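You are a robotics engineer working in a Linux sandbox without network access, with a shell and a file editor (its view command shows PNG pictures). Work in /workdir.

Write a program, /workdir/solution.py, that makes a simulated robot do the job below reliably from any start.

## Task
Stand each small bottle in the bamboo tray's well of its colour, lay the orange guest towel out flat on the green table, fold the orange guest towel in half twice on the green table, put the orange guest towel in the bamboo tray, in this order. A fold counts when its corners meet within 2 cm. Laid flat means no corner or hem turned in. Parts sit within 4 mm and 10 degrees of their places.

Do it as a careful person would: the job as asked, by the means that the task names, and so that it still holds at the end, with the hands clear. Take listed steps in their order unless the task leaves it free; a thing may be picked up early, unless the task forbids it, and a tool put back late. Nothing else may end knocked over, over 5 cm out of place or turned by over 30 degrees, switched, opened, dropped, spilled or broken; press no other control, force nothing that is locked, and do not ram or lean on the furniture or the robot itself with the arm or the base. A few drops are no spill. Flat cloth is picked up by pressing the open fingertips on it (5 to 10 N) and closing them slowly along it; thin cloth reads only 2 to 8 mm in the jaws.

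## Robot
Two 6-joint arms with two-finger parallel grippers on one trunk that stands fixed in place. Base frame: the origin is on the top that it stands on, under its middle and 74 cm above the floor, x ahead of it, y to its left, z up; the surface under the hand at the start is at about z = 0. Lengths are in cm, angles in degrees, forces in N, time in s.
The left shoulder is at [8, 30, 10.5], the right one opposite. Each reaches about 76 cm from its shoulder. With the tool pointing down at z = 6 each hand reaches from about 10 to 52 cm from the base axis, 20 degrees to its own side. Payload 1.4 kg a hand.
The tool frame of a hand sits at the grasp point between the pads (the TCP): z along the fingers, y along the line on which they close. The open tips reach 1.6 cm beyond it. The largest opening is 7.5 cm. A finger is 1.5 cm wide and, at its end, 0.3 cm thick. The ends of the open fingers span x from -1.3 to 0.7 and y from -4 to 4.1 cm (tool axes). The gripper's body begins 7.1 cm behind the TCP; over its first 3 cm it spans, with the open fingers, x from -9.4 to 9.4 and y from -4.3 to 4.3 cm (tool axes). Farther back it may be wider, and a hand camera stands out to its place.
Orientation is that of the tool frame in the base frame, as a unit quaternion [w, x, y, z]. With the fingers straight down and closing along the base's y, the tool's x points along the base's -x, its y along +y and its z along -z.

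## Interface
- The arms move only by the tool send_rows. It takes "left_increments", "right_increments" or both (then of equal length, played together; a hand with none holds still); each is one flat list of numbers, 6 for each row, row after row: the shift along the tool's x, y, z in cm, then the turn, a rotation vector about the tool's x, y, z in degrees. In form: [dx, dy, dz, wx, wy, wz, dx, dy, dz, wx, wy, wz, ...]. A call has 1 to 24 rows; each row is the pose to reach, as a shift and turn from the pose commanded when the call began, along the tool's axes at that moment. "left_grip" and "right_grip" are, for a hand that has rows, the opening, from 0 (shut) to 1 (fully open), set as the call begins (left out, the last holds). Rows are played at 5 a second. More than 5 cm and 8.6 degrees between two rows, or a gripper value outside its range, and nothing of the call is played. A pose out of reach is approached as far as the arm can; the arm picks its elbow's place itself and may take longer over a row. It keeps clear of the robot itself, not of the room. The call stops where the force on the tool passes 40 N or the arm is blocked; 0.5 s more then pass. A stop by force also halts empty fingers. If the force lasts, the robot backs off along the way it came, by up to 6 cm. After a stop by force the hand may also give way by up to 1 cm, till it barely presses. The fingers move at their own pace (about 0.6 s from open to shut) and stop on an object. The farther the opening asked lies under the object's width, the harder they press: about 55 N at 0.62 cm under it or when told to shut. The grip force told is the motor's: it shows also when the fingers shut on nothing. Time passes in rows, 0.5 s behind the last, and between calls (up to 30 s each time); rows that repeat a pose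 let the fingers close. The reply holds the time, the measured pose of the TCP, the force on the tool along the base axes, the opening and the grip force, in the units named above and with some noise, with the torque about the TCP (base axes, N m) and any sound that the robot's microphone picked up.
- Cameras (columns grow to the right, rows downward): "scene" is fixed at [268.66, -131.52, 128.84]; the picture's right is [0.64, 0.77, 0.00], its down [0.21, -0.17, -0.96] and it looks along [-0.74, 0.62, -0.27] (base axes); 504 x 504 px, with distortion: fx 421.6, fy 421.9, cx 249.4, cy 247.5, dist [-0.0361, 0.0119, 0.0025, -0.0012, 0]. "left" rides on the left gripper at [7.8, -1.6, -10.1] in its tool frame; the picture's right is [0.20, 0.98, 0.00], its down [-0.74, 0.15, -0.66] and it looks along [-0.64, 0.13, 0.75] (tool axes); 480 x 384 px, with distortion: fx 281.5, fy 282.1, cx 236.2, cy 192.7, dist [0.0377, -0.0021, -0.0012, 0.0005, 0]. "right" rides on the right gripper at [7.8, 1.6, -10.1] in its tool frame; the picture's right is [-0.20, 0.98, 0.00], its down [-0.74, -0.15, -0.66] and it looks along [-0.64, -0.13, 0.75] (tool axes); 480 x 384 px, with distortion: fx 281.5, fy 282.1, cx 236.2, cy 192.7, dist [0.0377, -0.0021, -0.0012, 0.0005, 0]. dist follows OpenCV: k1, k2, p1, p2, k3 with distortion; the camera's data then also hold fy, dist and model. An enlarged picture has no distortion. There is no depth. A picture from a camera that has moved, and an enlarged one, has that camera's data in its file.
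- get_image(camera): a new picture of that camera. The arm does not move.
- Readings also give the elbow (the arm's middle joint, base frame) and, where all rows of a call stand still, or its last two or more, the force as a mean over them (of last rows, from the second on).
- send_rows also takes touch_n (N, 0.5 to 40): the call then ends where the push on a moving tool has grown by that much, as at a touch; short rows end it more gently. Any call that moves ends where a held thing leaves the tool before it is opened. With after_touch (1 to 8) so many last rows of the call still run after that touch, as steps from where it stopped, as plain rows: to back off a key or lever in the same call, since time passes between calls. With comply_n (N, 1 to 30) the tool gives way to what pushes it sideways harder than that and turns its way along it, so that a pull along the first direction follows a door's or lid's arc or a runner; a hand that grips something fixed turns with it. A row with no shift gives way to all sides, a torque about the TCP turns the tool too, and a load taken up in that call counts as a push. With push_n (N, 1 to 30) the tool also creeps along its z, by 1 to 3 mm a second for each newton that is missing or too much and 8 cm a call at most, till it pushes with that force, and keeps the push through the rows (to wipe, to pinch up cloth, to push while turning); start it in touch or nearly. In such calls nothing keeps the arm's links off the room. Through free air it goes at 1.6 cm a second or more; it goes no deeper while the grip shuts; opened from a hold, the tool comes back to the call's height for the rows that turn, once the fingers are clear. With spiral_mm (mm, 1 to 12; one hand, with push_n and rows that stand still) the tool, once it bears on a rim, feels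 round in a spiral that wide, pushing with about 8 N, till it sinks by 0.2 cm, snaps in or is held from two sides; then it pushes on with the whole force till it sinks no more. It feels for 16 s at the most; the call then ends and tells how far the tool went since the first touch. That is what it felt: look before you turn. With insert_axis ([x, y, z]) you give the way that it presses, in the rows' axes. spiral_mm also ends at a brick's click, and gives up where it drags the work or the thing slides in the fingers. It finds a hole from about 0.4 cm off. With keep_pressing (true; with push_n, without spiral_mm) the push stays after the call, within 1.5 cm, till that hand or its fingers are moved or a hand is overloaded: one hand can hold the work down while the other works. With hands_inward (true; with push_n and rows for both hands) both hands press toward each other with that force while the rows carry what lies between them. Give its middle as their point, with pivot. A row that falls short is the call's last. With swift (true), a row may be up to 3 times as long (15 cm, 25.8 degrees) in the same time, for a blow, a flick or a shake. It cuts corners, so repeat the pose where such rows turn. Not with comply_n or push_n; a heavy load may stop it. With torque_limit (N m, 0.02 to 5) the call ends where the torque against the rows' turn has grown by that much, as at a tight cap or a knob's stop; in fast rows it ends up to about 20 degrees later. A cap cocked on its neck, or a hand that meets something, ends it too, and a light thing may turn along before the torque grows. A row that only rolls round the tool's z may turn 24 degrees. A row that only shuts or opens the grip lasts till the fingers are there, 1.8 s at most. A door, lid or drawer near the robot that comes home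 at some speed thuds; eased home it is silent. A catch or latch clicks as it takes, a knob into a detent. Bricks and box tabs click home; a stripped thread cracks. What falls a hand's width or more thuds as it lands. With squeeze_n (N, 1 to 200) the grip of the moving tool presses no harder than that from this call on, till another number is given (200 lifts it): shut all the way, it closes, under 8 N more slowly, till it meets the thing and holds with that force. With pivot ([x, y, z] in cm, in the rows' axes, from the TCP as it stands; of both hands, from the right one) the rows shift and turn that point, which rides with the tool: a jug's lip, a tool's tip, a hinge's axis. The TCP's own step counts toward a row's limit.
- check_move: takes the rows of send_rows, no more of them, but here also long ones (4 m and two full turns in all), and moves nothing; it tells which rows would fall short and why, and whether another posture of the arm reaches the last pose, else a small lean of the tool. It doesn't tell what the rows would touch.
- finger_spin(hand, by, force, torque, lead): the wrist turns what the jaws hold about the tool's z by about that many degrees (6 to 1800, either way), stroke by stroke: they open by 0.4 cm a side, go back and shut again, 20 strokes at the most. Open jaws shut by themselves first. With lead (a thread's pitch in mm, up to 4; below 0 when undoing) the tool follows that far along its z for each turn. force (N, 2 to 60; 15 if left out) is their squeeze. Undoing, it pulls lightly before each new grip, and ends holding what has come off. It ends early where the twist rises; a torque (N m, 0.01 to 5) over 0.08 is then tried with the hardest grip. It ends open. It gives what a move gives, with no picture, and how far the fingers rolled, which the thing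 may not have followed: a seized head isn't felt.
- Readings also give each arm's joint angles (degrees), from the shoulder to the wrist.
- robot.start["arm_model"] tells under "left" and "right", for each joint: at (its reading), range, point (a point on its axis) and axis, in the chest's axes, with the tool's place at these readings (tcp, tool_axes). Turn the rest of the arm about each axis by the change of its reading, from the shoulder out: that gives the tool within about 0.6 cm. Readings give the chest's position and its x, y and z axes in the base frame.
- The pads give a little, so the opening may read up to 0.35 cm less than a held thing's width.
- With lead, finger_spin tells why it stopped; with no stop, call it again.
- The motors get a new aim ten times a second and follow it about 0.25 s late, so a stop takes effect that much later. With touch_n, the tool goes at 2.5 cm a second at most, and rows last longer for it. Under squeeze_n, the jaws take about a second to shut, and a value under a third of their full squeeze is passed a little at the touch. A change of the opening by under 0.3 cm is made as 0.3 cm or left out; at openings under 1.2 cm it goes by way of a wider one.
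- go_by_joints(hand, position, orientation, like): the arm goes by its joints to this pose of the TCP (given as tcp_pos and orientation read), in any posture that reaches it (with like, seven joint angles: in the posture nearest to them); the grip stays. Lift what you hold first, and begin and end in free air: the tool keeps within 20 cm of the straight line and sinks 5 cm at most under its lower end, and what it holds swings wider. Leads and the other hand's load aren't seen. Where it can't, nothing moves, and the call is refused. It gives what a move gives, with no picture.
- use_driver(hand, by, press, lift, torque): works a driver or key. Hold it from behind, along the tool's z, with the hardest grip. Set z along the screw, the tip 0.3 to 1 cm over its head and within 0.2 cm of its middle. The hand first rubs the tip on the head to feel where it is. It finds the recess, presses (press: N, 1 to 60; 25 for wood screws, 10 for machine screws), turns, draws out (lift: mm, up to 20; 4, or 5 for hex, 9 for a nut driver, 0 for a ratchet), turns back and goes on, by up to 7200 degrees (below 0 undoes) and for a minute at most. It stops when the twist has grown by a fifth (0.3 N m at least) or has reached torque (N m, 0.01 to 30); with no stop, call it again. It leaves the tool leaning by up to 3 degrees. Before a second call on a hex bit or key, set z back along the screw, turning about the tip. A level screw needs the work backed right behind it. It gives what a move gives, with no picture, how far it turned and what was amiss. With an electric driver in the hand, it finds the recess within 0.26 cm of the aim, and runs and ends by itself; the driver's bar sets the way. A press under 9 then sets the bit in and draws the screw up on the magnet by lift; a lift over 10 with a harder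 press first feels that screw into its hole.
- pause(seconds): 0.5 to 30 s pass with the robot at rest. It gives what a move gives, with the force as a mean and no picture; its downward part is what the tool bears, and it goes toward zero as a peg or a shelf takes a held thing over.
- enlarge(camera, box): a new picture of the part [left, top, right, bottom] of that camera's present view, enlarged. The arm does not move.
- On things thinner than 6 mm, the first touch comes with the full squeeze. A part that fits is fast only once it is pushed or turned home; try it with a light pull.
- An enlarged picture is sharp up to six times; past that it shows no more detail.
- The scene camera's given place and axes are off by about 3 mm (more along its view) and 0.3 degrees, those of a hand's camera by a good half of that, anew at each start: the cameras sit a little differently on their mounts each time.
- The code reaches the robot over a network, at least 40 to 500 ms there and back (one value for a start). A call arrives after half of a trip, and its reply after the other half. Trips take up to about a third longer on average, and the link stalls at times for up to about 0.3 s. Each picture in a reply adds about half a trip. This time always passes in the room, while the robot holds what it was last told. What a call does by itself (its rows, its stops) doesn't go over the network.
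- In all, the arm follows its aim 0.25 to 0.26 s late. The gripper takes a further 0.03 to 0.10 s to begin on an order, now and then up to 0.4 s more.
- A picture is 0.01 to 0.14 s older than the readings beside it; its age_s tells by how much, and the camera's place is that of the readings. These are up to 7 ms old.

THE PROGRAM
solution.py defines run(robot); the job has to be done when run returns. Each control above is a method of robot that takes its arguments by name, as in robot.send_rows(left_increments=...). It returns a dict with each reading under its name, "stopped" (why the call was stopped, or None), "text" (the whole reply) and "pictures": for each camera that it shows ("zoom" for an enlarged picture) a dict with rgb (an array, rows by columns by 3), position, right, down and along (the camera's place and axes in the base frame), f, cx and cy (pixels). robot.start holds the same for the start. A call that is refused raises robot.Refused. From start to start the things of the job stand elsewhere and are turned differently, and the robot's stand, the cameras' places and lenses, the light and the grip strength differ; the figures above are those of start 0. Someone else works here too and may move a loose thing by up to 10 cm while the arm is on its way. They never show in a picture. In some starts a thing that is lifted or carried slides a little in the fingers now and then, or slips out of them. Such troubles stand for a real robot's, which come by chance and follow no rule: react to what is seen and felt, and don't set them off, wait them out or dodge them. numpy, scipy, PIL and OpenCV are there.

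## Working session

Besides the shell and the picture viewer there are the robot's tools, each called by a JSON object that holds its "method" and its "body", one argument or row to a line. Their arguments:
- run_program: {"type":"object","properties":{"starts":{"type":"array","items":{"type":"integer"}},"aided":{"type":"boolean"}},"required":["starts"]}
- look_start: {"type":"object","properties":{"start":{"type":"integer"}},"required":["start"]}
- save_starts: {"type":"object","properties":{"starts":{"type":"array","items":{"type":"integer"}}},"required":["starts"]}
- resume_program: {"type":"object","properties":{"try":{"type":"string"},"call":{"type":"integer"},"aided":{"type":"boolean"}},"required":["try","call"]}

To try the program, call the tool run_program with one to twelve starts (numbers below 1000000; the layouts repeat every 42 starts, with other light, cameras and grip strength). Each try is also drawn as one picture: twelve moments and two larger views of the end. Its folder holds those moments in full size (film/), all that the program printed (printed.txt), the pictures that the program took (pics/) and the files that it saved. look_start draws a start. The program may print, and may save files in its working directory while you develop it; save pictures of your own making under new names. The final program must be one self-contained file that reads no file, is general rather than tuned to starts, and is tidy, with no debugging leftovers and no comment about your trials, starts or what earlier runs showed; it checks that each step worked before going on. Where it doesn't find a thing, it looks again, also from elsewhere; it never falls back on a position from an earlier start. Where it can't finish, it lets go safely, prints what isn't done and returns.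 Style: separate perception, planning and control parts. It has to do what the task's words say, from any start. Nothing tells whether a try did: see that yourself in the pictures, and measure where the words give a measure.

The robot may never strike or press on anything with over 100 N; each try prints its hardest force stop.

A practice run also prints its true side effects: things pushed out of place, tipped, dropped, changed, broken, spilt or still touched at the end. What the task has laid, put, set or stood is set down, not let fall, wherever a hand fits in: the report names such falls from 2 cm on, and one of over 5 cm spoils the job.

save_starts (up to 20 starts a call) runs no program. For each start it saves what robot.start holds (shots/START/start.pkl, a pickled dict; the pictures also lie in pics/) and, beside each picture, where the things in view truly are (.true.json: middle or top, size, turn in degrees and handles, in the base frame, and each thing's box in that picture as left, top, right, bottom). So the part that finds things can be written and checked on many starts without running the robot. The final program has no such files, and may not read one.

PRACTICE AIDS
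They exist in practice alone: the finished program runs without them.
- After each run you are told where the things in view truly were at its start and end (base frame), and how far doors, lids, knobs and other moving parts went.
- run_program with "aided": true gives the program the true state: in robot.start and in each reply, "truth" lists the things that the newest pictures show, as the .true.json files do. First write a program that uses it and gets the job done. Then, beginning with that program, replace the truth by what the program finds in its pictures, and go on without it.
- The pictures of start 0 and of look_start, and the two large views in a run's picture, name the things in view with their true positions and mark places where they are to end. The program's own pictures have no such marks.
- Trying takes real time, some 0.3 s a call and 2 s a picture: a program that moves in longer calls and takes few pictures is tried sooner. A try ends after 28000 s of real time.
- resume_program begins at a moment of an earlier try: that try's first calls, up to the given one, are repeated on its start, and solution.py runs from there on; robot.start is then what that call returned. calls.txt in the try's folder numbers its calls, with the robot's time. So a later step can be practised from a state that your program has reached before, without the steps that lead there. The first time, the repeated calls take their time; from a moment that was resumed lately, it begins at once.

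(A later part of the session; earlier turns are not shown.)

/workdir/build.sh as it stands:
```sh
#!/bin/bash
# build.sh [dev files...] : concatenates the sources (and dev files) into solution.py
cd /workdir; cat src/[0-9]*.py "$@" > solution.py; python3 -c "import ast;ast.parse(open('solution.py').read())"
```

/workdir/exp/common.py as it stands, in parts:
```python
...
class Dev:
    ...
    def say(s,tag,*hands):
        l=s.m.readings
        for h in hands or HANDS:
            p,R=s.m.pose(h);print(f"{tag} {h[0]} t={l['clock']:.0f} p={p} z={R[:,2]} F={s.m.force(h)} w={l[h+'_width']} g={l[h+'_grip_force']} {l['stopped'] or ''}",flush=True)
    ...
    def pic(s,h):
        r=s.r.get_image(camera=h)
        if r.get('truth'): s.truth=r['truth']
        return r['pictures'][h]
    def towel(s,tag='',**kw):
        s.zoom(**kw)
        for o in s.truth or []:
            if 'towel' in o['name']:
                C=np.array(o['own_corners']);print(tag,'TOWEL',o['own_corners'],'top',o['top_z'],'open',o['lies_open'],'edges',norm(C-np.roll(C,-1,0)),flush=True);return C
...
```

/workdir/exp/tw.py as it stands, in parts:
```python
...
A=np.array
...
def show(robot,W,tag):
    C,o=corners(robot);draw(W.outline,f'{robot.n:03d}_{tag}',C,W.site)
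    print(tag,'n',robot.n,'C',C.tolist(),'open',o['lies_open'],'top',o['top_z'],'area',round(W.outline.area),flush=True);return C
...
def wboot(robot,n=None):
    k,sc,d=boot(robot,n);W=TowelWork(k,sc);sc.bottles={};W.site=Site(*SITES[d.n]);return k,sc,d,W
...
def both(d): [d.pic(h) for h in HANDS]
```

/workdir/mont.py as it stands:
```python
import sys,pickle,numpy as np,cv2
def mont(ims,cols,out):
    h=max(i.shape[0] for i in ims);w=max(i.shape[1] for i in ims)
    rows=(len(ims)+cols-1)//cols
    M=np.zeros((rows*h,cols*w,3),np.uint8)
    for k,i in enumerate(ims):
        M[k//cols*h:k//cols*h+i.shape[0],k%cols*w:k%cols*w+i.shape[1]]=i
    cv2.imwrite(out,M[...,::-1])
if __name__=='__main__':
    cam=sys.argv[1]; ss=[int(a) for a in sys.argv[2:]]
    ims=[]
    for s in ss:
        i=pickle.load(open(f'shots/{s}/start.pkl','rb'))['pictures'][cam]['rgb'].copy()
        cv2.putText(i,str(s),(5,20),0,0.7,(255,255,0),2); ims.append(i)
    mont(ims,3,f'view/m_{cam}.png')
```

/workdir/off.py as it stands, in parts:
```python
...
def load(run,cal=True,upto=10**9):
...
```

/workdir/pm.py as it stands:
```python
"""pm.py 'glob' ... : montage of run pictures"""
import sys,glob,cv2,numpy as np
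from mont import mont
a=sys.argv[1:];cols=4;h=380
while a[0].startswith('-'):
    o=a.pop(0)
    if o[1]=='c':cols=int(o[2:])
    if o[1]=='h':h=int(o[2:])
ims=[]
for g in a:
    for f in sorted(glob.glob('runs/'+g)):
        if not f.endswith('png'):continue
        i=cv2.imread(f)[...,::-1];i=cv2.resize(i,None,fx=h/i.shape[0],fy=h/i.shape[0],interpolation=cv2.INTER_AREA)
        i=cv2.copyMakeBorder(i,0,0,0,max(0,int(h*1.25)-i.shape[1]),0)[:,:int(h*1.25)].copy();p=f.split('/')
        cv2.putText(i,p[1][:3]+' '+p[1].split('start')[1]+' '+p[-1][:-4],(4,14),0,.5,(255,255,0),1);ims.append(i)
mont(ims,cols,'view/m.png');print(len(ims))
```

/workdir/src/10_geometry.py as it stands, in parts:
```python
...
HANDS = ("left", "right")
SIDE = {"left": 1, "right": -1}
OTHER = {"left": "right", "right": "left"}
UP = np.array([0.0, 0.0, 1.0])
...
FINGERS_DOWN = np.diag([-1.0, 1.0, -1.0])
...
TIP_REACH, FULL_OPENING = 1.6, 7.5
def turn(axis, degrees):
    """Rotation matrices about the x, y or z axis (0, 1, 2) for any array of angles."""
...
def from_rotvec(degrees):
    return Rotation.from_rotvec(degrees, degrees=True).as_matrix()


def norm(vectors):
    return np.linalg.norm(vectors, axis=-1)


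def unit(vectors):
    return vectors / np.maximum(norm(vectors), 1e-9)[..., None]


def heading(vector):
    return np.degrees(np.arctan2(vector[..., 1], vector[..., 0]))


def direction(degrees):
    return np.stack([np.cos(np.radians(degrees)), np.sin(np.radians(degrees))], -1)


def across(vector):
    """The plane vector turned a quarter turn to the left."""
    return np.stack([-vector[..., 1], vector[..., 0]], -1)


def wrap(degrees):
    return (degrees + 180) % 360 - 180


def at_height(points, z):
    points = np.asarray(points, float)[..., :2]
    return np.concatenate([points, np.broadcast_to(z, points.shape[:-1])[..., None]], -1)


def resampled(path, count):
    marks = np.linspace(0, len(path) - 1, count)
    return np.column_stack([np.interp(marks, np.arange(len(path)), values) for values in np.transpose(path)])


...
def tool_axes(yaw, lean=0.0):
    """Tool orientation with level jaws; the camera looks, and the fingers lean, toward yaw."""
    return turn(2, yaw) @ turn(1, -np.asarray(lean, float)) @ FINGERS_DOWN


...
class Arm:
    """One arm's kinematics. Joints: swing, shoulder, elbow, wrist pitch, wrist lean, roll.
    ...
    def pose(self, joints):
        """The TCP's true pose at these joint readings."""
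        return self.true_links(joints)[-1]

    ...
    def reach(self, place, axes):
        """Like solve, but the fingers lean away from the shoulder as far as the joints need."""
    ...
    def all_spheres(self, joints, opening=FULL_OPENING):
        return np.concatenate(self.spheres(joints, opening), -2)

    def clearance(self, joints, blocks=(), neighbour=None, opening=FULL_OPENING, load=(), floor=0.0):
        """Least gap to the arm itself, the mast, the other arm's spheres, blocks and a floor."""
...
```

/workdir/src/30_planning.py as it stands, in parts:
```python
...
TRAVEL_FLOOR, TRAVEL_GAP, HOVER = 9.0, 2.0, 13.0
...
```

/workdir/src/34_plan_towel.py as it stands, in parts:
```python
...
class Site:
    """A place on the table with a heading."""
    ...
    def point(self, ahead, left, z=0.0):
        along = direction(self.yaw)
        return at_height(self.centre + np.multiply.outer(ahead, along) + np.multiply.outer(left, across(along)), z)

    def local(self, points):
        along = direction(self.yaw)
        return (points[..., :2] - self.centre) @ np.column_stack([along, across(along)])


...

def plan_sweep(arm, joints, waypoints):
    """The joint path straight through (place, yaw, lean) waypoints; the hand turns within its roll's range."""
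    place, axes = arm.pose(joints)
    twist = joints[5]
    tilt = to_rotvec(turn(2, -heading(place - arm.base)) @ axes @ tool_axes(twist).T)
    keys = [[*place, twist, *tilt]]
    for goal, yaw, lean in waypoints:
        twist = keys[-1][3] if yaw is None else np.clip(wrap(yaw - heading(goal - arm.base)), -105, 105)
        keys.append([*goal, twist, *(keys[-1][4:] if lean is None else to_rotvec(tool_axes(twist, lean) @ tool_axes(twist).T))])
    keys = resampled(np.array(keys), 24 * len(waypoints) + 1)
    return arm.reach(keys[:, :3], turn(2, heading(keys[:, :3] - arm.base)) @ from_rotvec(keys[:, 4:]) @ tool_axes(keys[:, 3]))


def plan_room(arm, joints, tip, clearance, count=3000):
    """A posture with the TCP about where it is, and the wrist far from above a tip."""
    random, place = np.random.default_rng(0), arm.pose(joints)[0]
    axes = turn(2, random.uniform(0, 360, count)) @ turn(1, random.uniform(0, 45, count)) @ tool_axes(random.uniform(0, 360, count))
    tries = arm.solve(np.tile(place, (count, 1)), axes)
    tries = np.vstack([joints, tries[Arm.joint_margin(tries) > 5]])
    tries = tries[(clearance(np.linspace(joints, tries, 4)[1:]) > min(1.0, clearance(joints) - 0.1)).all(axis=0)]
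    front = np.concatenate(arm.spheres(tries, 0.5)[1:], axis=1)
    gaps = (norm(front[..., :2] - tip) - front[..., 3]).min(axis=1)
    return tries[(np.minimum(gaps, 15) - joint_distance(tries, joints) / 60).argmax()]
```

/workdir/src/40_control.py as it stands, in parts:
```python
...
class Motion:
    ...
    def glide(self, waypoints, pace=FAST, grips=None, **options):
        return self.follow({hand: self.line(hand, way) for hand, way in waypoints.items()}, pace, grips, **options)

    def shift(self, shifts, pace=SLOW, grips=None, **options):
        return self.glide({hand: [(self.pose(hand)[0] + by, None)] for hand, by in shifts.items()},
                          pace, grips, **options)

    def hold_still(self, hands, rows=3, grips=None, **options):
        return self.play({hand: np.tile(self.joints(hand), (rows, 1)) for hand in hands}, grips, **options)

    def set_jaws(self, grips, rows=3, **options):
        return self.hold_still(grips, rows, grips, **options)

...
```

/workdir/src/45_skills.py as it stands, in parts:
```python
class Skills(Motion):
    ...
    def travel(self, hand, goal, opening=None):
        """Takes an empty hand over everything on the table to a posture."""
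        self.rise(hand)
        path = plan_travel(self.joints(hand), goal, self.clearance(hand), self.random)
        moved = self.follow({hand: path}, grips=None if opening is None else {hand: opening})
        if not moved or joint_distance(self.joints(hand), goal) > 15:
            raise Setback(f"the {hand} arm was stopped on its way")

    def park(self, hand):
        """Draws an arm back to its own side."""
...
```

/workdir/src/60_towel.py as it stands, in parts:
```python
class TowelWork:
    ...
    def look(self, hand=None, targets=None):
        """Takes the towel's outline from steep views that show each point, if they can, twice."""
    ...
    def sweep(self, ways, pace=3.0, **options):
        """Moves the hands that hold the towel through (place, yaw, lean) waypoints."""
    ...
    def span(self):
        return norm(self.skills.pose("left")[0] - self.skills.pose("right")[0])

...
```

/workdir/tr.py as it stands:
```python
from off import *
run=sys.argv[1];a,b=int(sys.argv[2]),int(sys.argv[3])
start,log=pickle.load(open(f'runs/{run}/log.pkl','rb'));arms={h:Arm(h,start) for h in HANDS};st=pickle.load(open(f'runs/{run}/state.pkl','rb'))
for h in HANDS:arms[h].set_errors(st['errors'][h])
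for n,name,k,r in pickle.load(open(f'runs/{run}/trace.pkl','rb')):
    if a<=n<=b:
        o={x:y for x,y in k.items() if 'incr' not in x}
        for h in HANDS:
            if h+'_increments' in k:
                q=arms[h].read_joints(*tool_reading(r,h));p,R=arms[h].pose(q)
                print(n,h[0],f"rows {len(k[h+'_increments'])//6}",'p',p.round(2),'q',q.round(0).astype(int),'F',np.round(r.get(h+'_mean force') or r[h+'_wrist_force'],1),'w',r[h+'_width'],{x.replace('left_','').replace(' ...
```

View /workdir/view/m.png

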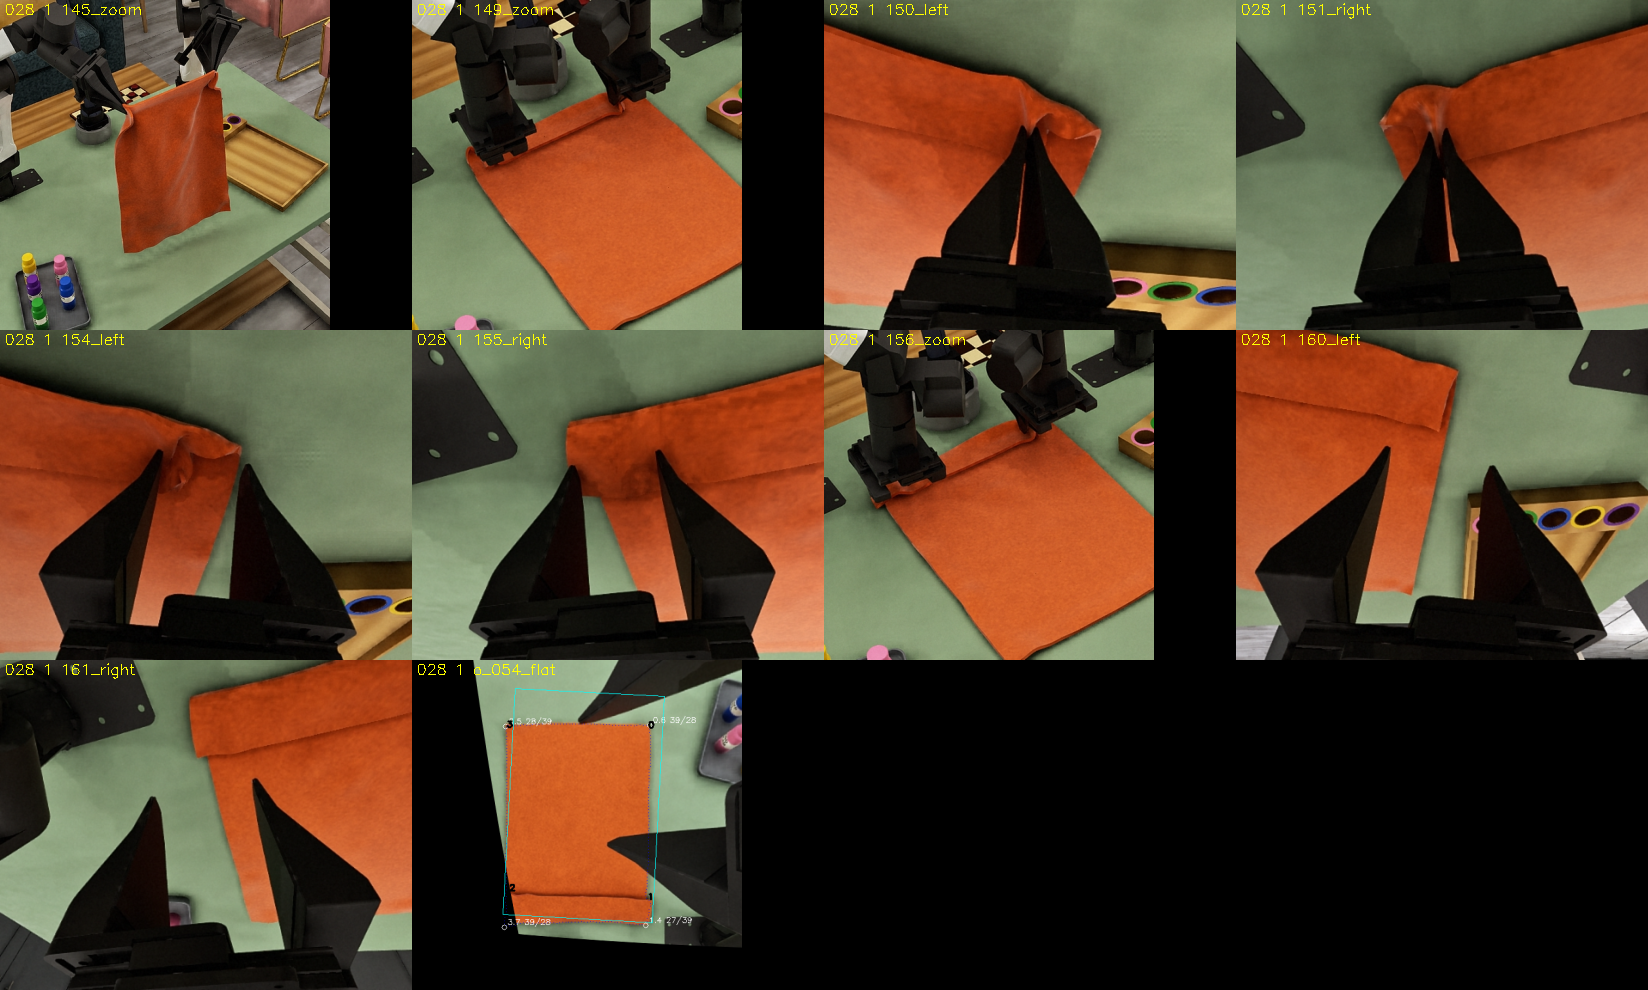

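```bash
cd /workdir; tail -3 runs/028_start1/calls.txt; python3 - <<'E'
p='src/34_plan_towel.py';s=open(p).read()
a=s.index("def plan_sweep");b=s.index("def plan_room")
s=s[:a]+'''def slanted_axes(yaw, slant):
    """Tool orientation whose camera looks toward yaw, with the fingers tipped by a plane vector of degrees."""
    return from_rotvec(at_height(-across(np.asarray(slant, float)), 0)) @ tool_axes(yaw)


def plan_sweep(arm, joints, waypoints):
    """The joint path straight through (place, yaw, slant) waypoints; a yaw or slant of None is kept."""
    place, axes = arm.pose(joints)
    axes = turn(2, -heading(place - arm.base)) @ axes
    slant = unit(axes[:2, 2]) * np.degrees(np.arccos(np.clip(-axes[2, 2], -1, 1)))
    keys = [[*place, heading(-(slanted_axes(0, -slant) @ FINGERS_DOWN @ axes)[:, 0]), *slant]]
    for goal, yaw, slant in waypoints:
        frame = Site(np.zeros(2), heading(goal - arm.base))
        keys.append([*goal, keys[-1][3] if yaw is None else np.clip(wrap(yaw - frame.yaw), -112, 112),
                     *(keys[-1][4:] if slant is None else frame.local(np.broadcast_to(slant, 2)))])
    keys = resampled(np.array(keys), 24 * len(waypoints) + 1)
    return arm.reach(keys[:, :3], turn(2, heading(keys[:, :3] - arm.base)) @ slanted_axes(keys[:, 3], keys[:, 4:]))


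'''+s[b:]
open(p,'w').write(s)
E
cat > exp/ed.py <<'E'
def edge_pose(corner,inward,along,opening=4.5,outside=0.7,inset=1.5,tilt=4):
    R=slanted_axes(heading(along),inward*tilt)
    tip=at_height(A(corner)[:2]+along*(inset-0.3)+inward*(opening/2-outside),0.3+opening/2*np.sin(np.radians(tilt)))
    return tip-TIP_REACH*R[:,2],R
def edge_grip(k,d,poses,opening=4.5,push=7,pics=True,drift=None):
    for h in sorted(poses,key=lambda h:-k.pose(h)[0][0]):
        p,R=poses[h]
        if norm(k.pose(h)[0][:2]-p[:2])>6: k.travel(h,k.arms[h].reach(at_height(p,HOVER),R),opening)
    k.glide({h:[(p+4*UP,R),(p+1.0*UP,R)] for h,(p,R) in poses.items()},2.0,grips=dict.fromkeys(poses,opening))
    for _ in range(2): k.glide({h:[(p+0.7*UP,R)] for h,(p,R) in poses.items()},1.0)
    k.hold_still(poses,8,push_n=push);print('down',{h:(k.pose(h)[0]-poses[h][0]).round(2).tolist() for h in poses})
    if pics:[d.pic(h) for h in poses]
    k.set_jaws(dict.fromkeys(poses,0.7),4,push_n=push);k.set_jaws(dict.fromkeys(poses,0),2);d.say('shut',*poses)
    if pics:[d.pic(h) for h in poses]
    k.shift(dict.fromkeys(poses,3*UP))
    if pics:[d.pic(h) for h in poses]
def pair_way(S,stages):
    """stages: ahead, span, z, lean"""
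    return {h:[(S.point(a,SIDE[h]*s/2,z),S.yaw-90*SIDE[h],direction(S.yaw)*l) for a,s,z,l in stages] for h in HANDS}
E
cat > exp/e11.py <<'E'
@guarded
def run(robot):
    k,sc,d,W=wboot(robot,1);C=d.towel('a');T={'left':C[3],'right':C[0]};u=unit((C[0]-C[3])[:2]);inw=-across(u)
    k.park('right')
    edge_grip(k,d,{h:edge_pose(T[h],inw,u*SIDE[h]) for h in HANDS});d.towel('got',c=(44,-4,2),half=20);print('got',robot.n)
    s=W.span()-1;S=W.site;print('span',s)
    W.sweep(pair_way(S,[(14,s,14,0),(18,s,45,0),(24,s,46,0)]));k.hold_still(HANDS);d.towel('hang',c=(45,-4,22));both(d);d.say('hang')
    W.sweep(pair_way(S,[(22,s,41,0),(-13,s,7,15),(-19,s,3,30)]),2.0);d.towel('laid',c=(20,-4,0),half=22);both(d);print('laid',robot.n);d.say('laid')
    k.set_jaws(dict.fromkeys(HANDS,3),4);both(d)
    k.shift({h:-5*k.pose(h)[1][:,2] for h in HANDS});both(d);d.towel('open',c=(20,-4,0),half=22)
    k.park('left');W.look();show(robot,W,'flat')
E
./build.sh exp/common.py exp/tw.py exp/ed.py exp/e11.py; cat off.py; cat > t15.py <<'E'
from off import *
start=pickle.load(open('shots/1/start.pkl','rb'));arm=Arm('left',start)
q=np.array([-30,30,70,70,20,-60.]);P=plan_sweep(arm,q,[(arm.pose(q)[0]+[0,0,5],None,None),(np.array([12,10,3.]),-90,np.array([30,0.]))]);print(P[[0,24,-1]]);print(arm.pose(P[-1]))
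E
python3 t15.py
```

```text
140 252.6 s send_rows
141 253.4 s send_rows
142 253.5 s get_image
import sys,pickle,time,glob,re,os
_src=''.join(open(f).read() for f in sorted(glob.glob('/workdir/src/[0-9]*.py')))
exec(_src,globals())
np.set_printoptions(precision=2,suppress=True,linewidth=170)
from mont import mont
def load(run,cal=True,upto=10**9):
    start,log=pickle.load(open(f'/workdir/runs/{run}/log.pkl','rb'));arms={h:Arm(h,start) for h in HANDS};cams={h:Camera(arms[h],start['pictures'][h]) for h in HANDS}
    V=[]
    for h,r in log:
        v=View(cams[h],r['pictures'][h]);v.n=r.get('n',0);v.truth=r.get('truth');v.rgb=r['pictures'][h]['rgb'];V.append(v)
    L=None
    f=f'/workdir/runs/{run}/state.pkl'
    if os.path.exists(f):
        st=pickle.load(open(f,'rb'))
        for h in HANDS: arms[h].set_errors(st['errors'][h])
        L=st
    elif cal:
        S=[s for v in V if v.n<=upto for s in sight_landmarks(v)];L,e=calibrate(list(arms.values()),S)
    return arms,V,L
def u8(v): return (np.clip(v.image,0,1)*255).astype(np.uint8)
[[-30.    29.99  70.    70.01  20.   -60.  ]
 [-30.    32.26  54.94  82.81  20.   -60.  ]
 [-95.63   1.96 131.04  49.61  29.94   6.5 ]]
(array([12., 10.,  3.]), array([[-0.  ,  0.87,  0.5 ],
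       [ 1.  , -0.  ,  0.  ],
       [ 0.  ,  0.5 , -0.87]]))
```

{"method": "resume_program", "body": {
  "try": "runs/028_start1",
  "call": 142,
  "aided": true
}}

```text
start 1: the program ran to its end; ended at 285 s after 24 calls; force stops 0; side effects: guest towel is still touched; picture: runs/029_start1/film.png
truly, at the start (base frame, cm): bamboo tray middle [37.5, 28.3, 1.3], turned 102.0 degrees; small hand cream bottle middle [42.3, -31.2, 4.3], turned 75.0 degrees; small bath foam bottle middle [49.6, -39.6, 4.3], turned 75.0 degrees; small shower gel bottle middle [48.3, -32.8, 4.3], turned 75.0 degrees; small sun lotion bottle middle [37.7, -36.3, 4.3], turned 75.0 degrees; small pillow mist bottle middle [43.7, -38.0, 4.3], turned 75.0 degrees; orange guest towel middle [40.5, -7.4, 2.0], its own corners [[37.7, -16.3, 0.3], [45.3, -4.3, 0.3], [49.2, 0.9, 2.8], [32.4, -15.0, 0.3]], 27% lying open; green table top [28.0, -5.0, 0.0], turned 90.0 degrees; bamboo tray top [40.2, 28.8, 0.6], turned 102.0 degrees; small grey tray middle [44.5, -35.0, 0.7], turned 75.0 degrees
truly, at the end (base frame, cm): bamboo tray middle [37.5, 28.3, 1.3], turned 102.0 degrees; small hand cream bottle middle [42.3, -31.2, 4.3], turned 75.0 degrees; small bath foam bottle middle [49.6, -39.6, 4.3], turned 75.0 degrees; small shower gel bottle middle [48.3, -32.8, 4.3], turned 75.0 degrees; small sun lotion bottle middle [37.7, -36.3, 4.3], turned 75.0 degrees; small pillow mist bottle middle [43.7, -38.0, 4.3], turned 75.0 degrees; orange guest towel middle [55.5, -5.6, 27.0], its own corners [[55.3, -18.1, 45.2], [54.1, -18.8, 5.6], [55.9, 8.2, 6.1], [55.5, 6.2, 45.5]], 10% lying open; green table top [28.0, -5.0, 0.0], turned 90.0 degrees; bamboo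 tray top [40.2, 28.8, 0.6], turned 102.0 degrees
a TOWEL [[46.6, -17.5, 0.3], [13.2, -17.4, 0.9], [14.9, 9.4, 1.1], [46.7, 9.9, 1.4]] top 1.7 open 0.87 edges [33.41 26.85 31.81 27.42]
down {'left': [0.03, 0.05, -0.36], 'right': [-0.2, -0.1, -0.53]}
shut l t=278 p=[44.63  9.    1.79] z=[-0.1   0.01 -1.  ] F=[-2.95  0.27  4.9 ] w=0.42 g=45.5 
shut r t=278 p=[ 44.02 -16.59   1.61] z=[-0.11  0.   -0.99] F=[-2.95  0.11  7.53] w=0.4 g=52.2 
got TOWEL [[44.7, -17.0, 2.5], [15.1, -17.2, 1.0], [16.5, 9.7, 0.9], [45.1, 9.2, 4.1]] top 4.3 open 0.84 edges [29.64 26.94 28.78 26.25]
got 19
span 24.105999959158563
hang TOWEL [[55.3, -18.1, 45.2], [55.9, -18.8, 5.5], [56.9, 8.0, 6.1], [55.5, 6.2, 45.5]] top 47.3 open 0.12 edges [39.71 26.83 39.47 24.3 ]
hang l t=285 p=[55.48  6.2  45.74] z=[ 0.89 -0.43 -0.17] F=[-0.37 -0.21  0.36] w=0.4 g=44.8 
hang r t=285 p=[ 54.19 -17.8   45.66] z=[ 0.93  0.23 -0.28] F=[-1.   -0.07 -1.06] w=0.37 g=52.2 
left [ 4.  4.  5.  5.  2.  3.  3.  4.  5.  5.  6.  2.  3.  4.  4.  5.  5.  6.  2.  3.  4.  4.  5.  5.  6.  4.  3.  6.  4.  3.  2.  2.  3.  3.  2.  3.  3.  2.  3.  3.  2.  7.
 11. 15. 19. 22. 26. 29. 33. 33. 33. 34. 34. 34. 35. 35. 35. 36. 36. 36. 37. 37. 37. 37. 38. 38. 38. 39. 39. 39. 39. 40. 40.] [ 3.7  3.7  3.7  3.7  3.7  3.7  3.7  3.7  3.7  3.7  3.7  3.7  3.7  3.7  3.7  3.7  3.7  3.7  3.7  3.7  3.7  3.7  3.7  3.7  3.7  3.7  3.7  3.7  3.7  3.7  3.7  3.7  3.7
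  3.7  3.7  3.7  2.6  1.4  0.1 -1.3 -2.8 -3.2 -3.4 -3.6 -3.7 -3.8 -3.8 -3.7 -3.5 -3.7 -3.9 -4.  -4.1 -4.3 -4.4 -4.5 -4.6 -4.7 -4.7 -4.8 -4.8 -4.9 -4.9 -4.9 -4.9 -4.9
 -4.8 -4.8 -4.7 -4.6 -4.5 -4.4 -4.2]
FAILED 24 Setback('no clear way for the left hand with the towel') ['run:1861', 'sweep:1663']
```

```bash
cd /workdir; python3 pm.py -c5 -h300 '029_start1/pics/*.png'
```

```text
12
```

View /workdir/view/m.png

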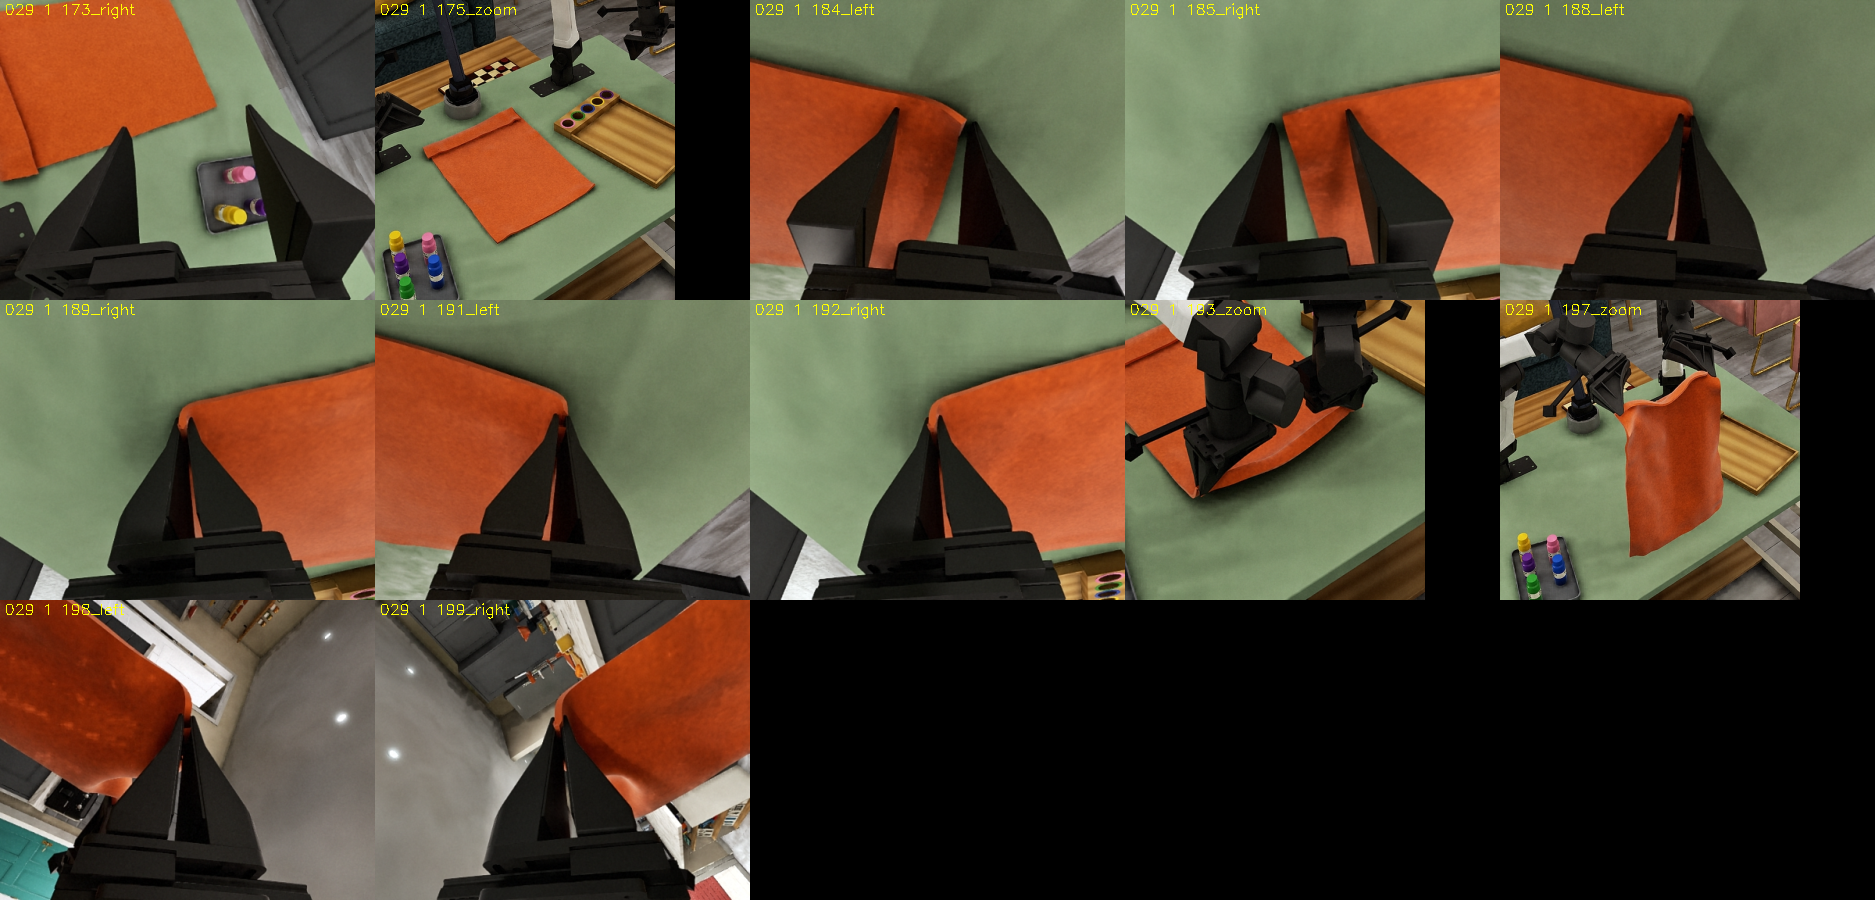

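```bash
cd /workdir; python3 - <<'E'
p='exp/ed.py';s=open(p).read()
s=s.replace("direction(S.yaw)*l) for a,s,z,l in stages]","direction(S.yaw)*l+direction(S.yaw-90*SIDE[h])*np.interp(a,[-10,5],[20,0])) for a,s,z,l in stages]")
open(p,'w').write(s)
p='exp/e11.py';s=open(p).read()
s=s.replace("u*SIDE[h]) for h in HANDS})","u*SIDE[h]) for h in HANDS},pics=False)").replace("[(14,s,14,0),(18,s,45,0),(24,s,46,0)]","[(14,s,14,0),(18,s,42,0),(23,s,43,0)]").replace("[(22,s,41,0),(-13,s,7,15),(-19,s,3,30)]","[(22,s,39,0),(5,s,22,5),(-10,s,7,20),(-17,s,2.5,30)]").replace("d.towel('hang',c=(45,-4,22));both(d)","d.towel('hang',c=(45,-4,22))")
open(p,'w').write(s)
E
cat > t15.py <<'E'
from off import *
A=np.array
exec(open('exp/ed.py').read())
start=pickle.load(open('shots/1/start.pkl','rb'));arms={h:Arm(h,start) for h in HANDS};S=Site(A([31,-4.5]),-3);s=24
w=pair_way(S,[(23,s,43,0),(22,s,39,0),(5,s,22,5),(-10,s,7,20),(-17,s,2.5,30)])
P={h:plan_sweep(arms[h],arms[h].reach(w[h][0][0],slanted_axes(*w[h][0][1:])),w[h][1:]) for h in HANDS}
for h in HANDS: print(arms[h].clearance(P[h],[],arms[OTHER[h]].all_spheres(P[OTHER[h]],4.5),4.5,floor=-1)[::4],P[h][::24])
E
python3 t15.py; ./build.sh exp/common.py exp/tw.py exp/ed.py exp/e11.py
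```

```text
[3.71 3.71 3.71 3.71 3.71 3.71 3.71 3.71 3.71 3.71 3.71 3.71 2.73 1.13 2.19 3.65 3.71 3.7  3.7  3.68 3.64 3.39 2.59 1.8  1.  ] [[-32.07  23.37  38.29  44.17   5.79 -65.21]
 [-32.43  24.33  38.46  52.09   5.39 -63.93]
 [-43.78  20.22  59.29  84.78   4.63 -49.55]
 [-64.19 -16.12 134.63  33.41   7.62 -30.66]
 [-89.7  -15.88 148.13  23.43  28.13  -9.29]]
[ 3.71  3.71  3.71  3.71  3.71  3.71  3.71  3.71  3.71  3.71  3.71  3.71  2.73  1.13  2.19  3.65  3.71  3.71  2.15  0.82 -0.4  -1.43 -2.14 -2.37 -2.12] [[ 21.59  18.72  37.07  58.25  -6.36  69.45]
 [ 21.83  19.71  38.18  65.19  -5.72  68.19]
 [ 32.8    8.48  74.23  85.45  -3.96  54.44]
 [ 56.99 -34.86 144.95  41.85  -7.06  31.73]
 [ 95.41 -32.64 156.37  38.51 -32.26  -3.4 ]]
```

```bash
cd /workdir; python3 - <<'E'
p='exp/ed.py';s=open(p).read()
s=s.replace("np.interp(a,[-10,5],[20,0])","np.interp(a,[-10,5],[14+10*SIDE[h],0])")
s=s.replace("""def edge_grip(k,d,poses,opening=4.5,push=7,pics=True,drift=None):
""","""def edge_grip(k,d,poses,opening=4.5,push=7,pics=True,drift=None):
    op=opening if isinstance(opening,dict) else dict.fromkeys(poses,opening)
""").replace("R),opening)","R),op[h])").replace("grips=dict.fromkeys(poses,opening)","grips=op")
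open(p,'w').write(s)
p='exp/e11.py';s=open(p).read()
s=s.replace("edge_grip(k,d,{h:edge_pose(T[h],inw,u*SIDE[h]) for h in HANDS},pics=False)","op={'left':4.5,'right':3.2};edge_grip(k,d,{h:edge_pose(T[h],inw,u*SIDE[h],op[h]) for h in HANDS},op,pics=False)")
s=s.replace("(5,s,22,5),(-10,s,7,20),(-17,s,2.5,30)","(5,s,22,0),(-10,s,7,0),(-17,s,3,0)")
s=s.replace("k.shift({h:-5*k.pose(h)[1][:,2] for h in HANDS});both(d)","k.shift({h:A([-2.5,0,0.5]) for h in HANDS});both(d);k.shift({h:5*UP for h in HANDS});both(d)")
open(p,'w').write(s)
E
sed -i 's/(5,s,22,5),(-10,s,7,20),(-17,s,2.5,30)/(5,s,22,0),(-10,s,7,0),(-17,s,3,0)/' t15.py; python3 t15.py; ./build.sh exp/common.py exp/tw.py exp/ed.py exp/e11.py
```

```text
[3.71 3.71 3.71 3.71 3.71 3.71 3.71 3.71 3.71 3.72 3.72 3.72 3.72 2.94 2.28 3.41 3.68 3.66 3.63 3.64 3.65 3.65 3.66 3.23 2.57] [[-32.07  23.37  38.29  44.17   5.79 -65.21]
 [-32.43  24.33  38.46  52.09   5.39 -63.93]
 [-42.52  20.13  58.94  85.02   1.52 -50.68]
 [-50.83  -8.95 125.97  43.95 -15.9  -39.61]
 [-65.27 -16.25 141.54  32.52 -10.94 -25.65]]
[ 3.71  3.71  3.71  3.71  3.71  3.71  3.71  3.71  3.71  3.72  3.72  3.72  3.72  2.94  2.28  3.41  3.72  3.72  3.72  3.72  3.72  2.82  1.73  0.71 -0.2 ] [[ 21.59  18.72  37.07  58.25  -6.36  69.45]
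 [ 21.83  19.71  38.18  65.19  -5.72  68.19]
 [ 31.57   8.68  73.56  86.    -1.39  55.56]
 [ 50.06 -10.01 126.26  59.92   2.41  36.88]
 [ 67.04 -15.19 139.82  51.05   1.37  19.91]]
```

{"method": "resume_program", "body": {
  "try": "runs/028_start1",
  "call": 142,
  "aided": true
}}

```text
start 1: the program ran to its end; ended at 323 s after 44 calls; force stops 0; side effects: none; picture: runs/030_start1/film.png
truly, at the start (base frame, cm): bamboo tray middle [37.5, 28.3, 1.3], turned 102.0 degrees; small hand cream bottle middle [42.3, -31.2, 4.3], turned 75.0 degrees; small bath foam bottle middle [49.6, -39.6, 4.3], turned 75.0 degrees; small shower gel bottle middle [48.3, -32.8, 4.3], turned 75.0 degrees; small sun lotion bottle middle [37.7, -36.3, 4.3], turned 75.0 degrees; small pillow mist bottle middle [43.7, -38.0, 4.3], turned 75.0 degrees; orange guest towel middle [40.5, -7.4, 2.0], its own corners [[37.7, -16.3, 0.3], [45.3, -4.3, 0.3], [49.2, 0.9, 2.8], [32.4, -15.0, 0.3]], 27% lying open; green table top [28.0, -5.0, 0.0], turned 90.0 degrees; bamboo tray top [40.2, 28.8, 0.6], turned 102.0 degrees; small grey tray middle [44.5, -35.0, 0.7], turned 75.0 degrees
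truly, at the end (base frame, cm): bamboo tray middle [37.5, 28.3, 1.3], turned 102.0 degrees; small hand cream bottle middle [42.3, -31.2, 4.3], turned 75.0 degrees; small bath foam bottle middle [49.6, -39.6, 4.3], turned 75.0 degrees; small shower gel bottle middle [48.3, -32.8, 4.3], turned 75.0 degrees; small sun lotion bottle middle [37.7, -36.3, 4.3], turned 75.0 degrees; small pillow mist bottle middle [43.7, -38.0, 4.3], turned 75.0 degrees; orange guest towel middle [32.9, -2.6, 0.4], its own corners [[12.1, -16.8, 0.6], [48.3, -15.9, 0.3], [46.9, 11.7, 0.5], [11.3, 9.9, 0.3]], 91% lying open; green table top [28.0, -5.0, 0.0], turned 90.0 degrees; bamboo tray top [40.2, 28.8, 0.6], turned 102.0 degrees; small grey tray middle [44.5, -35.0, 0.7], turned 75.0 degrees
a TOWEL [[46.6, -17.5, 0.3], [13.2, -17.4, 0.9], [14.9, 9.4, 1.1], [46.7, 9.9, 1.4]] top 1.7 open 0.87 edges [33.41 26.85 31.81 27.42]
down {'left': [0.03, 0.01, -0.34], 'right': [-0.04, -0.1, -0.48]}
STOPPED 10 stopped in row 2 (left hand): the held thing left the tool; the commanded pose is now the 
shut l t=282 p=[44.72  8.95  1.91] z=[-0.1   0.01 -1.  ] F=[-1.96  1.05  1.63] w=0.46 g=49.4 
shut r t=282 p=[ 45.78 -16.47   1.91] z=[-0.06 -0.   -1.  ] F=[0.33 0.61 3.9 ] w=0.79 g=8.5 
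got TOWEL [[45.8, -17.5, 3.2], [14.4, -17.0, 1.0], [16.2, 9.7, 0.9], [44.8, 8.8, 4.9]] top 4.9 open 0.86 edges [31.48 26.76 28.89 26.37]
got 13
span 24.426847760829094
hang TOWEL [[54.5, -18.7, 41.9], [52.7, -15.4, 0.4], [57.9, 10.6, 3.1], [54.0, 6.1, 42.7]] top 43.9 open 0.11 edges [41.67 26.65 40.05 24.82]
hang l t=288 p=[54.61  6.47 42.62] z=[ 0.86 -0.42 -0.29] F=[-1.81  0.99 -2.51] w=0.37 g=45.1 
hang r t=288 p=[ 53.32 -17.86  42.78] z=[ 0.89  0.23 -0.39] F=[0.78 0.36 0.53] w=0.24 g=41.3 
laid TOWEL [[13.4, -16.7, 1.4], [48.3, -15.9, 0.3], [46.9, 11.7, 0.5], [14.6, 8.8, 3.2]] top 3.5 open 0.87 edges [34.93 27.64 32.54 25.59]
laid 21
laid l t=296 p=[14.5   8.59  3.11] z=[-0.02 -0.4  -0.92] F=[ 2.  -0.9  0.9] w=0.37 g=45.4 
laid r t=296 p=[ 13.25 -15.76   3.26] z=[ 0.    0.07 -1.  ] F=[0.6 0.3 1.1] w=0.24 g=41.3 
open TOWEL [[12.1, -16.8, 0.6], [48.3, -15.9, 0.3], [46.9, 11.7, 0.5], [11.3, 9.9, 0.3]] top 1.4 open 0.91 edges [36.21 27.64 35.65 26.71]
flat n 44 C [[12.1, -16.8, 0.6], [48.3, -15.9, 0.3], [46.9, 11.7, 0.5], [11.3, 9.9, 0.3]] open 0.91 top 1.4 area 1108
```

```bash
cd /workdir; python3 pm.py -c5 -h300 '030_start1/pics/*.png'
```

```text
18
```

View /workdir/view/m.png

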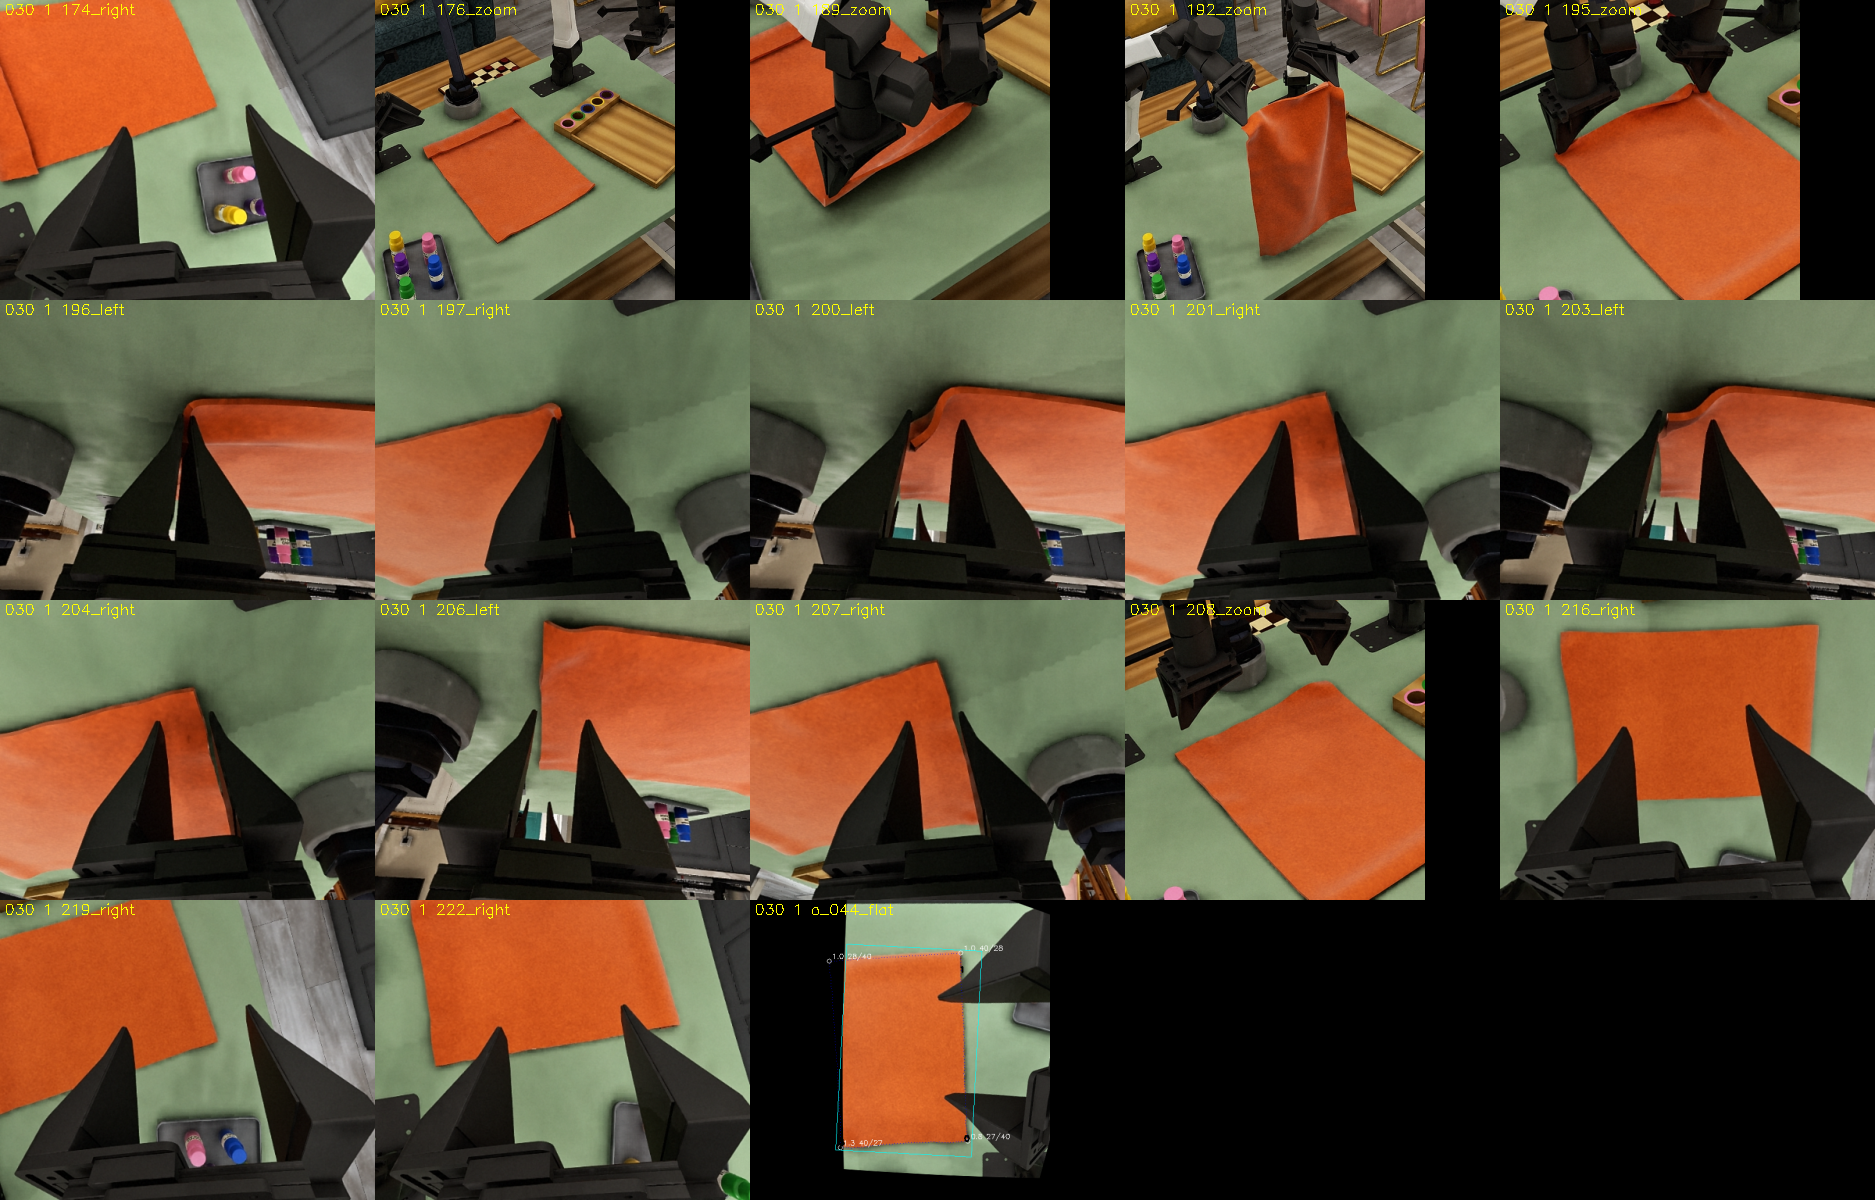

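```bash
cd /workdir; python3 tr.py 030_start1 5 12; python3 -c "
import scipy,numpy as np;print(scipy.__version__)
from scipy.spatial.transform import Rotation as R
print(R.from_rotvec(np.zeros((2,4,3))).as_matrix().shape)"; cat t8.py | head -30
```

```text
5 l rows 18 p [45.23  8.65 13.09] q [-34  42  45  85   0 -55] F [ 4.3 -3.1  2.1] w 4.51 {'grip': 0.6} 
6 l rows 8 p [45.12  8.74  3.08] q [-33  51  53  79   0 -55] F [ 1.1 -0.9  0.2] w 4.51 {'grip': 0.43} 
6 r rows 8 p [ 45.94 -16.28   3.26] q [24 49 56 82 -1 68] F [-1.1 -0.2 -1.1] w 3.21 {'grip': 0.43} 
7 l rows 3 p [45.31  8.72  2.75] q [-33  52  52  78   0 -55] F [-4.4  2.6  0.6] w 4.51  
7 r rows 3 p [ 45.7  -16.31   2.43] q [24 48 59 80 -1 68] F [-3.3 -1.4  0. ] w 3.21  
8 l rows 3 p [45.33  8.7   2.75] q [-33  52  52  78  -1 -55] F [-0.2  0.3  0.8] w 4.51  
8 r rows 3 p [ 45.93 -16.29   2.81] q [24 48 58 80 -1 68] F [-2.  -1.  -0.8] w 3.21  
9 l rows 8 p [45.28  8.72  1.71] q [-33  51  55  76  -1 -55] F [ 2.4 -2.   5. ] w 4.51 {'push_n': 7} 
9 r rows 8 p [ 45.78 -16.39   1.52] q [24 48 62 77 -1 68] F [1.8 1.2 4.2] w 3.21 {'push_n': 7} 
10 l rows 4 p [44.73  8.98  1.93] q [-33  52  54  78  -1 -55] F [-4.   1.7  6.2] w 0.77 {'push_n': 7, 'grip': 0.09} nd): the held thing left the tool; the comman
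10 r rows 4 p [ 45.78 -16.47   1.91] q [24 47 62 77 -1 68] F [0.8 1.9 9.6] w 0.79 {'push_n': 7, 'grip': 0.09} nd): the held thing left the tool; the comman
11 l rows 2 p [44.72  8.95  1.91] q [-33  52  53  78  -1 -55] F [-2.   1.   1.6] w 0.46 {'grip': 0.0} 
11 r rows 2 p [ 45.78 -16.47   1.91] q [24 48 62 77 -1 68] F [0.3 0.6 3.9] w 0.79 {'grip': 0.0} 
12 l rows 4 p [44.74  9.03  4.8 ] q [-33  52  47  85  -1 -55] F [-3.4  1.  -0.3] w 0.46  
12 r rows 4 p [ 45.69 -16.38   4.57] q [24 47 57 83 -1 68] F [-0.3  0.8  0.7] w 0.24  
1.16.1
from off import *
arms,V,L=load(sys.argv[1]);ns=eval(sys.argv[2]);sc=float(sys.argv[4]) if len(sys.argv)>4 else 0.8
ims=[]
for v in V:
    if any((v.n==n if isinstance(n,int) else n[0]<=v.n<=n[1]) for n in ns):
        i=cv2.resize(u8(v),None,fx=sc,fy=sc,interpolation=cv2.INTER_AREA);cv2.putText(i,f'{v.n} {v.camera.arm.hand}',(4,14),0,.5,(255,255,0),1);ims.append(i)
mont(ims,int(sys.argv[3]) if len(sys.argv)>3 else 4,'view/m.png');print(len(ims))Traceback (most recent call last):
  File "<string>", line 4, in <module>
    print(R.from_rotvec(np.zeros((2,4,3))).as_matrix().shape)
          ~~~~~~~~~~~~~^^^^^^^^^^^^^^^^^^^
  File "scipy/spatial/transform/_rotation.pyx", line 1280, in scipy.spatial.transform._rotation.Rotation.from_rotvec
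ValueError: Expected `rot_vec` to have shape (3,) or (N, 3), got (2, 4, 3)
```

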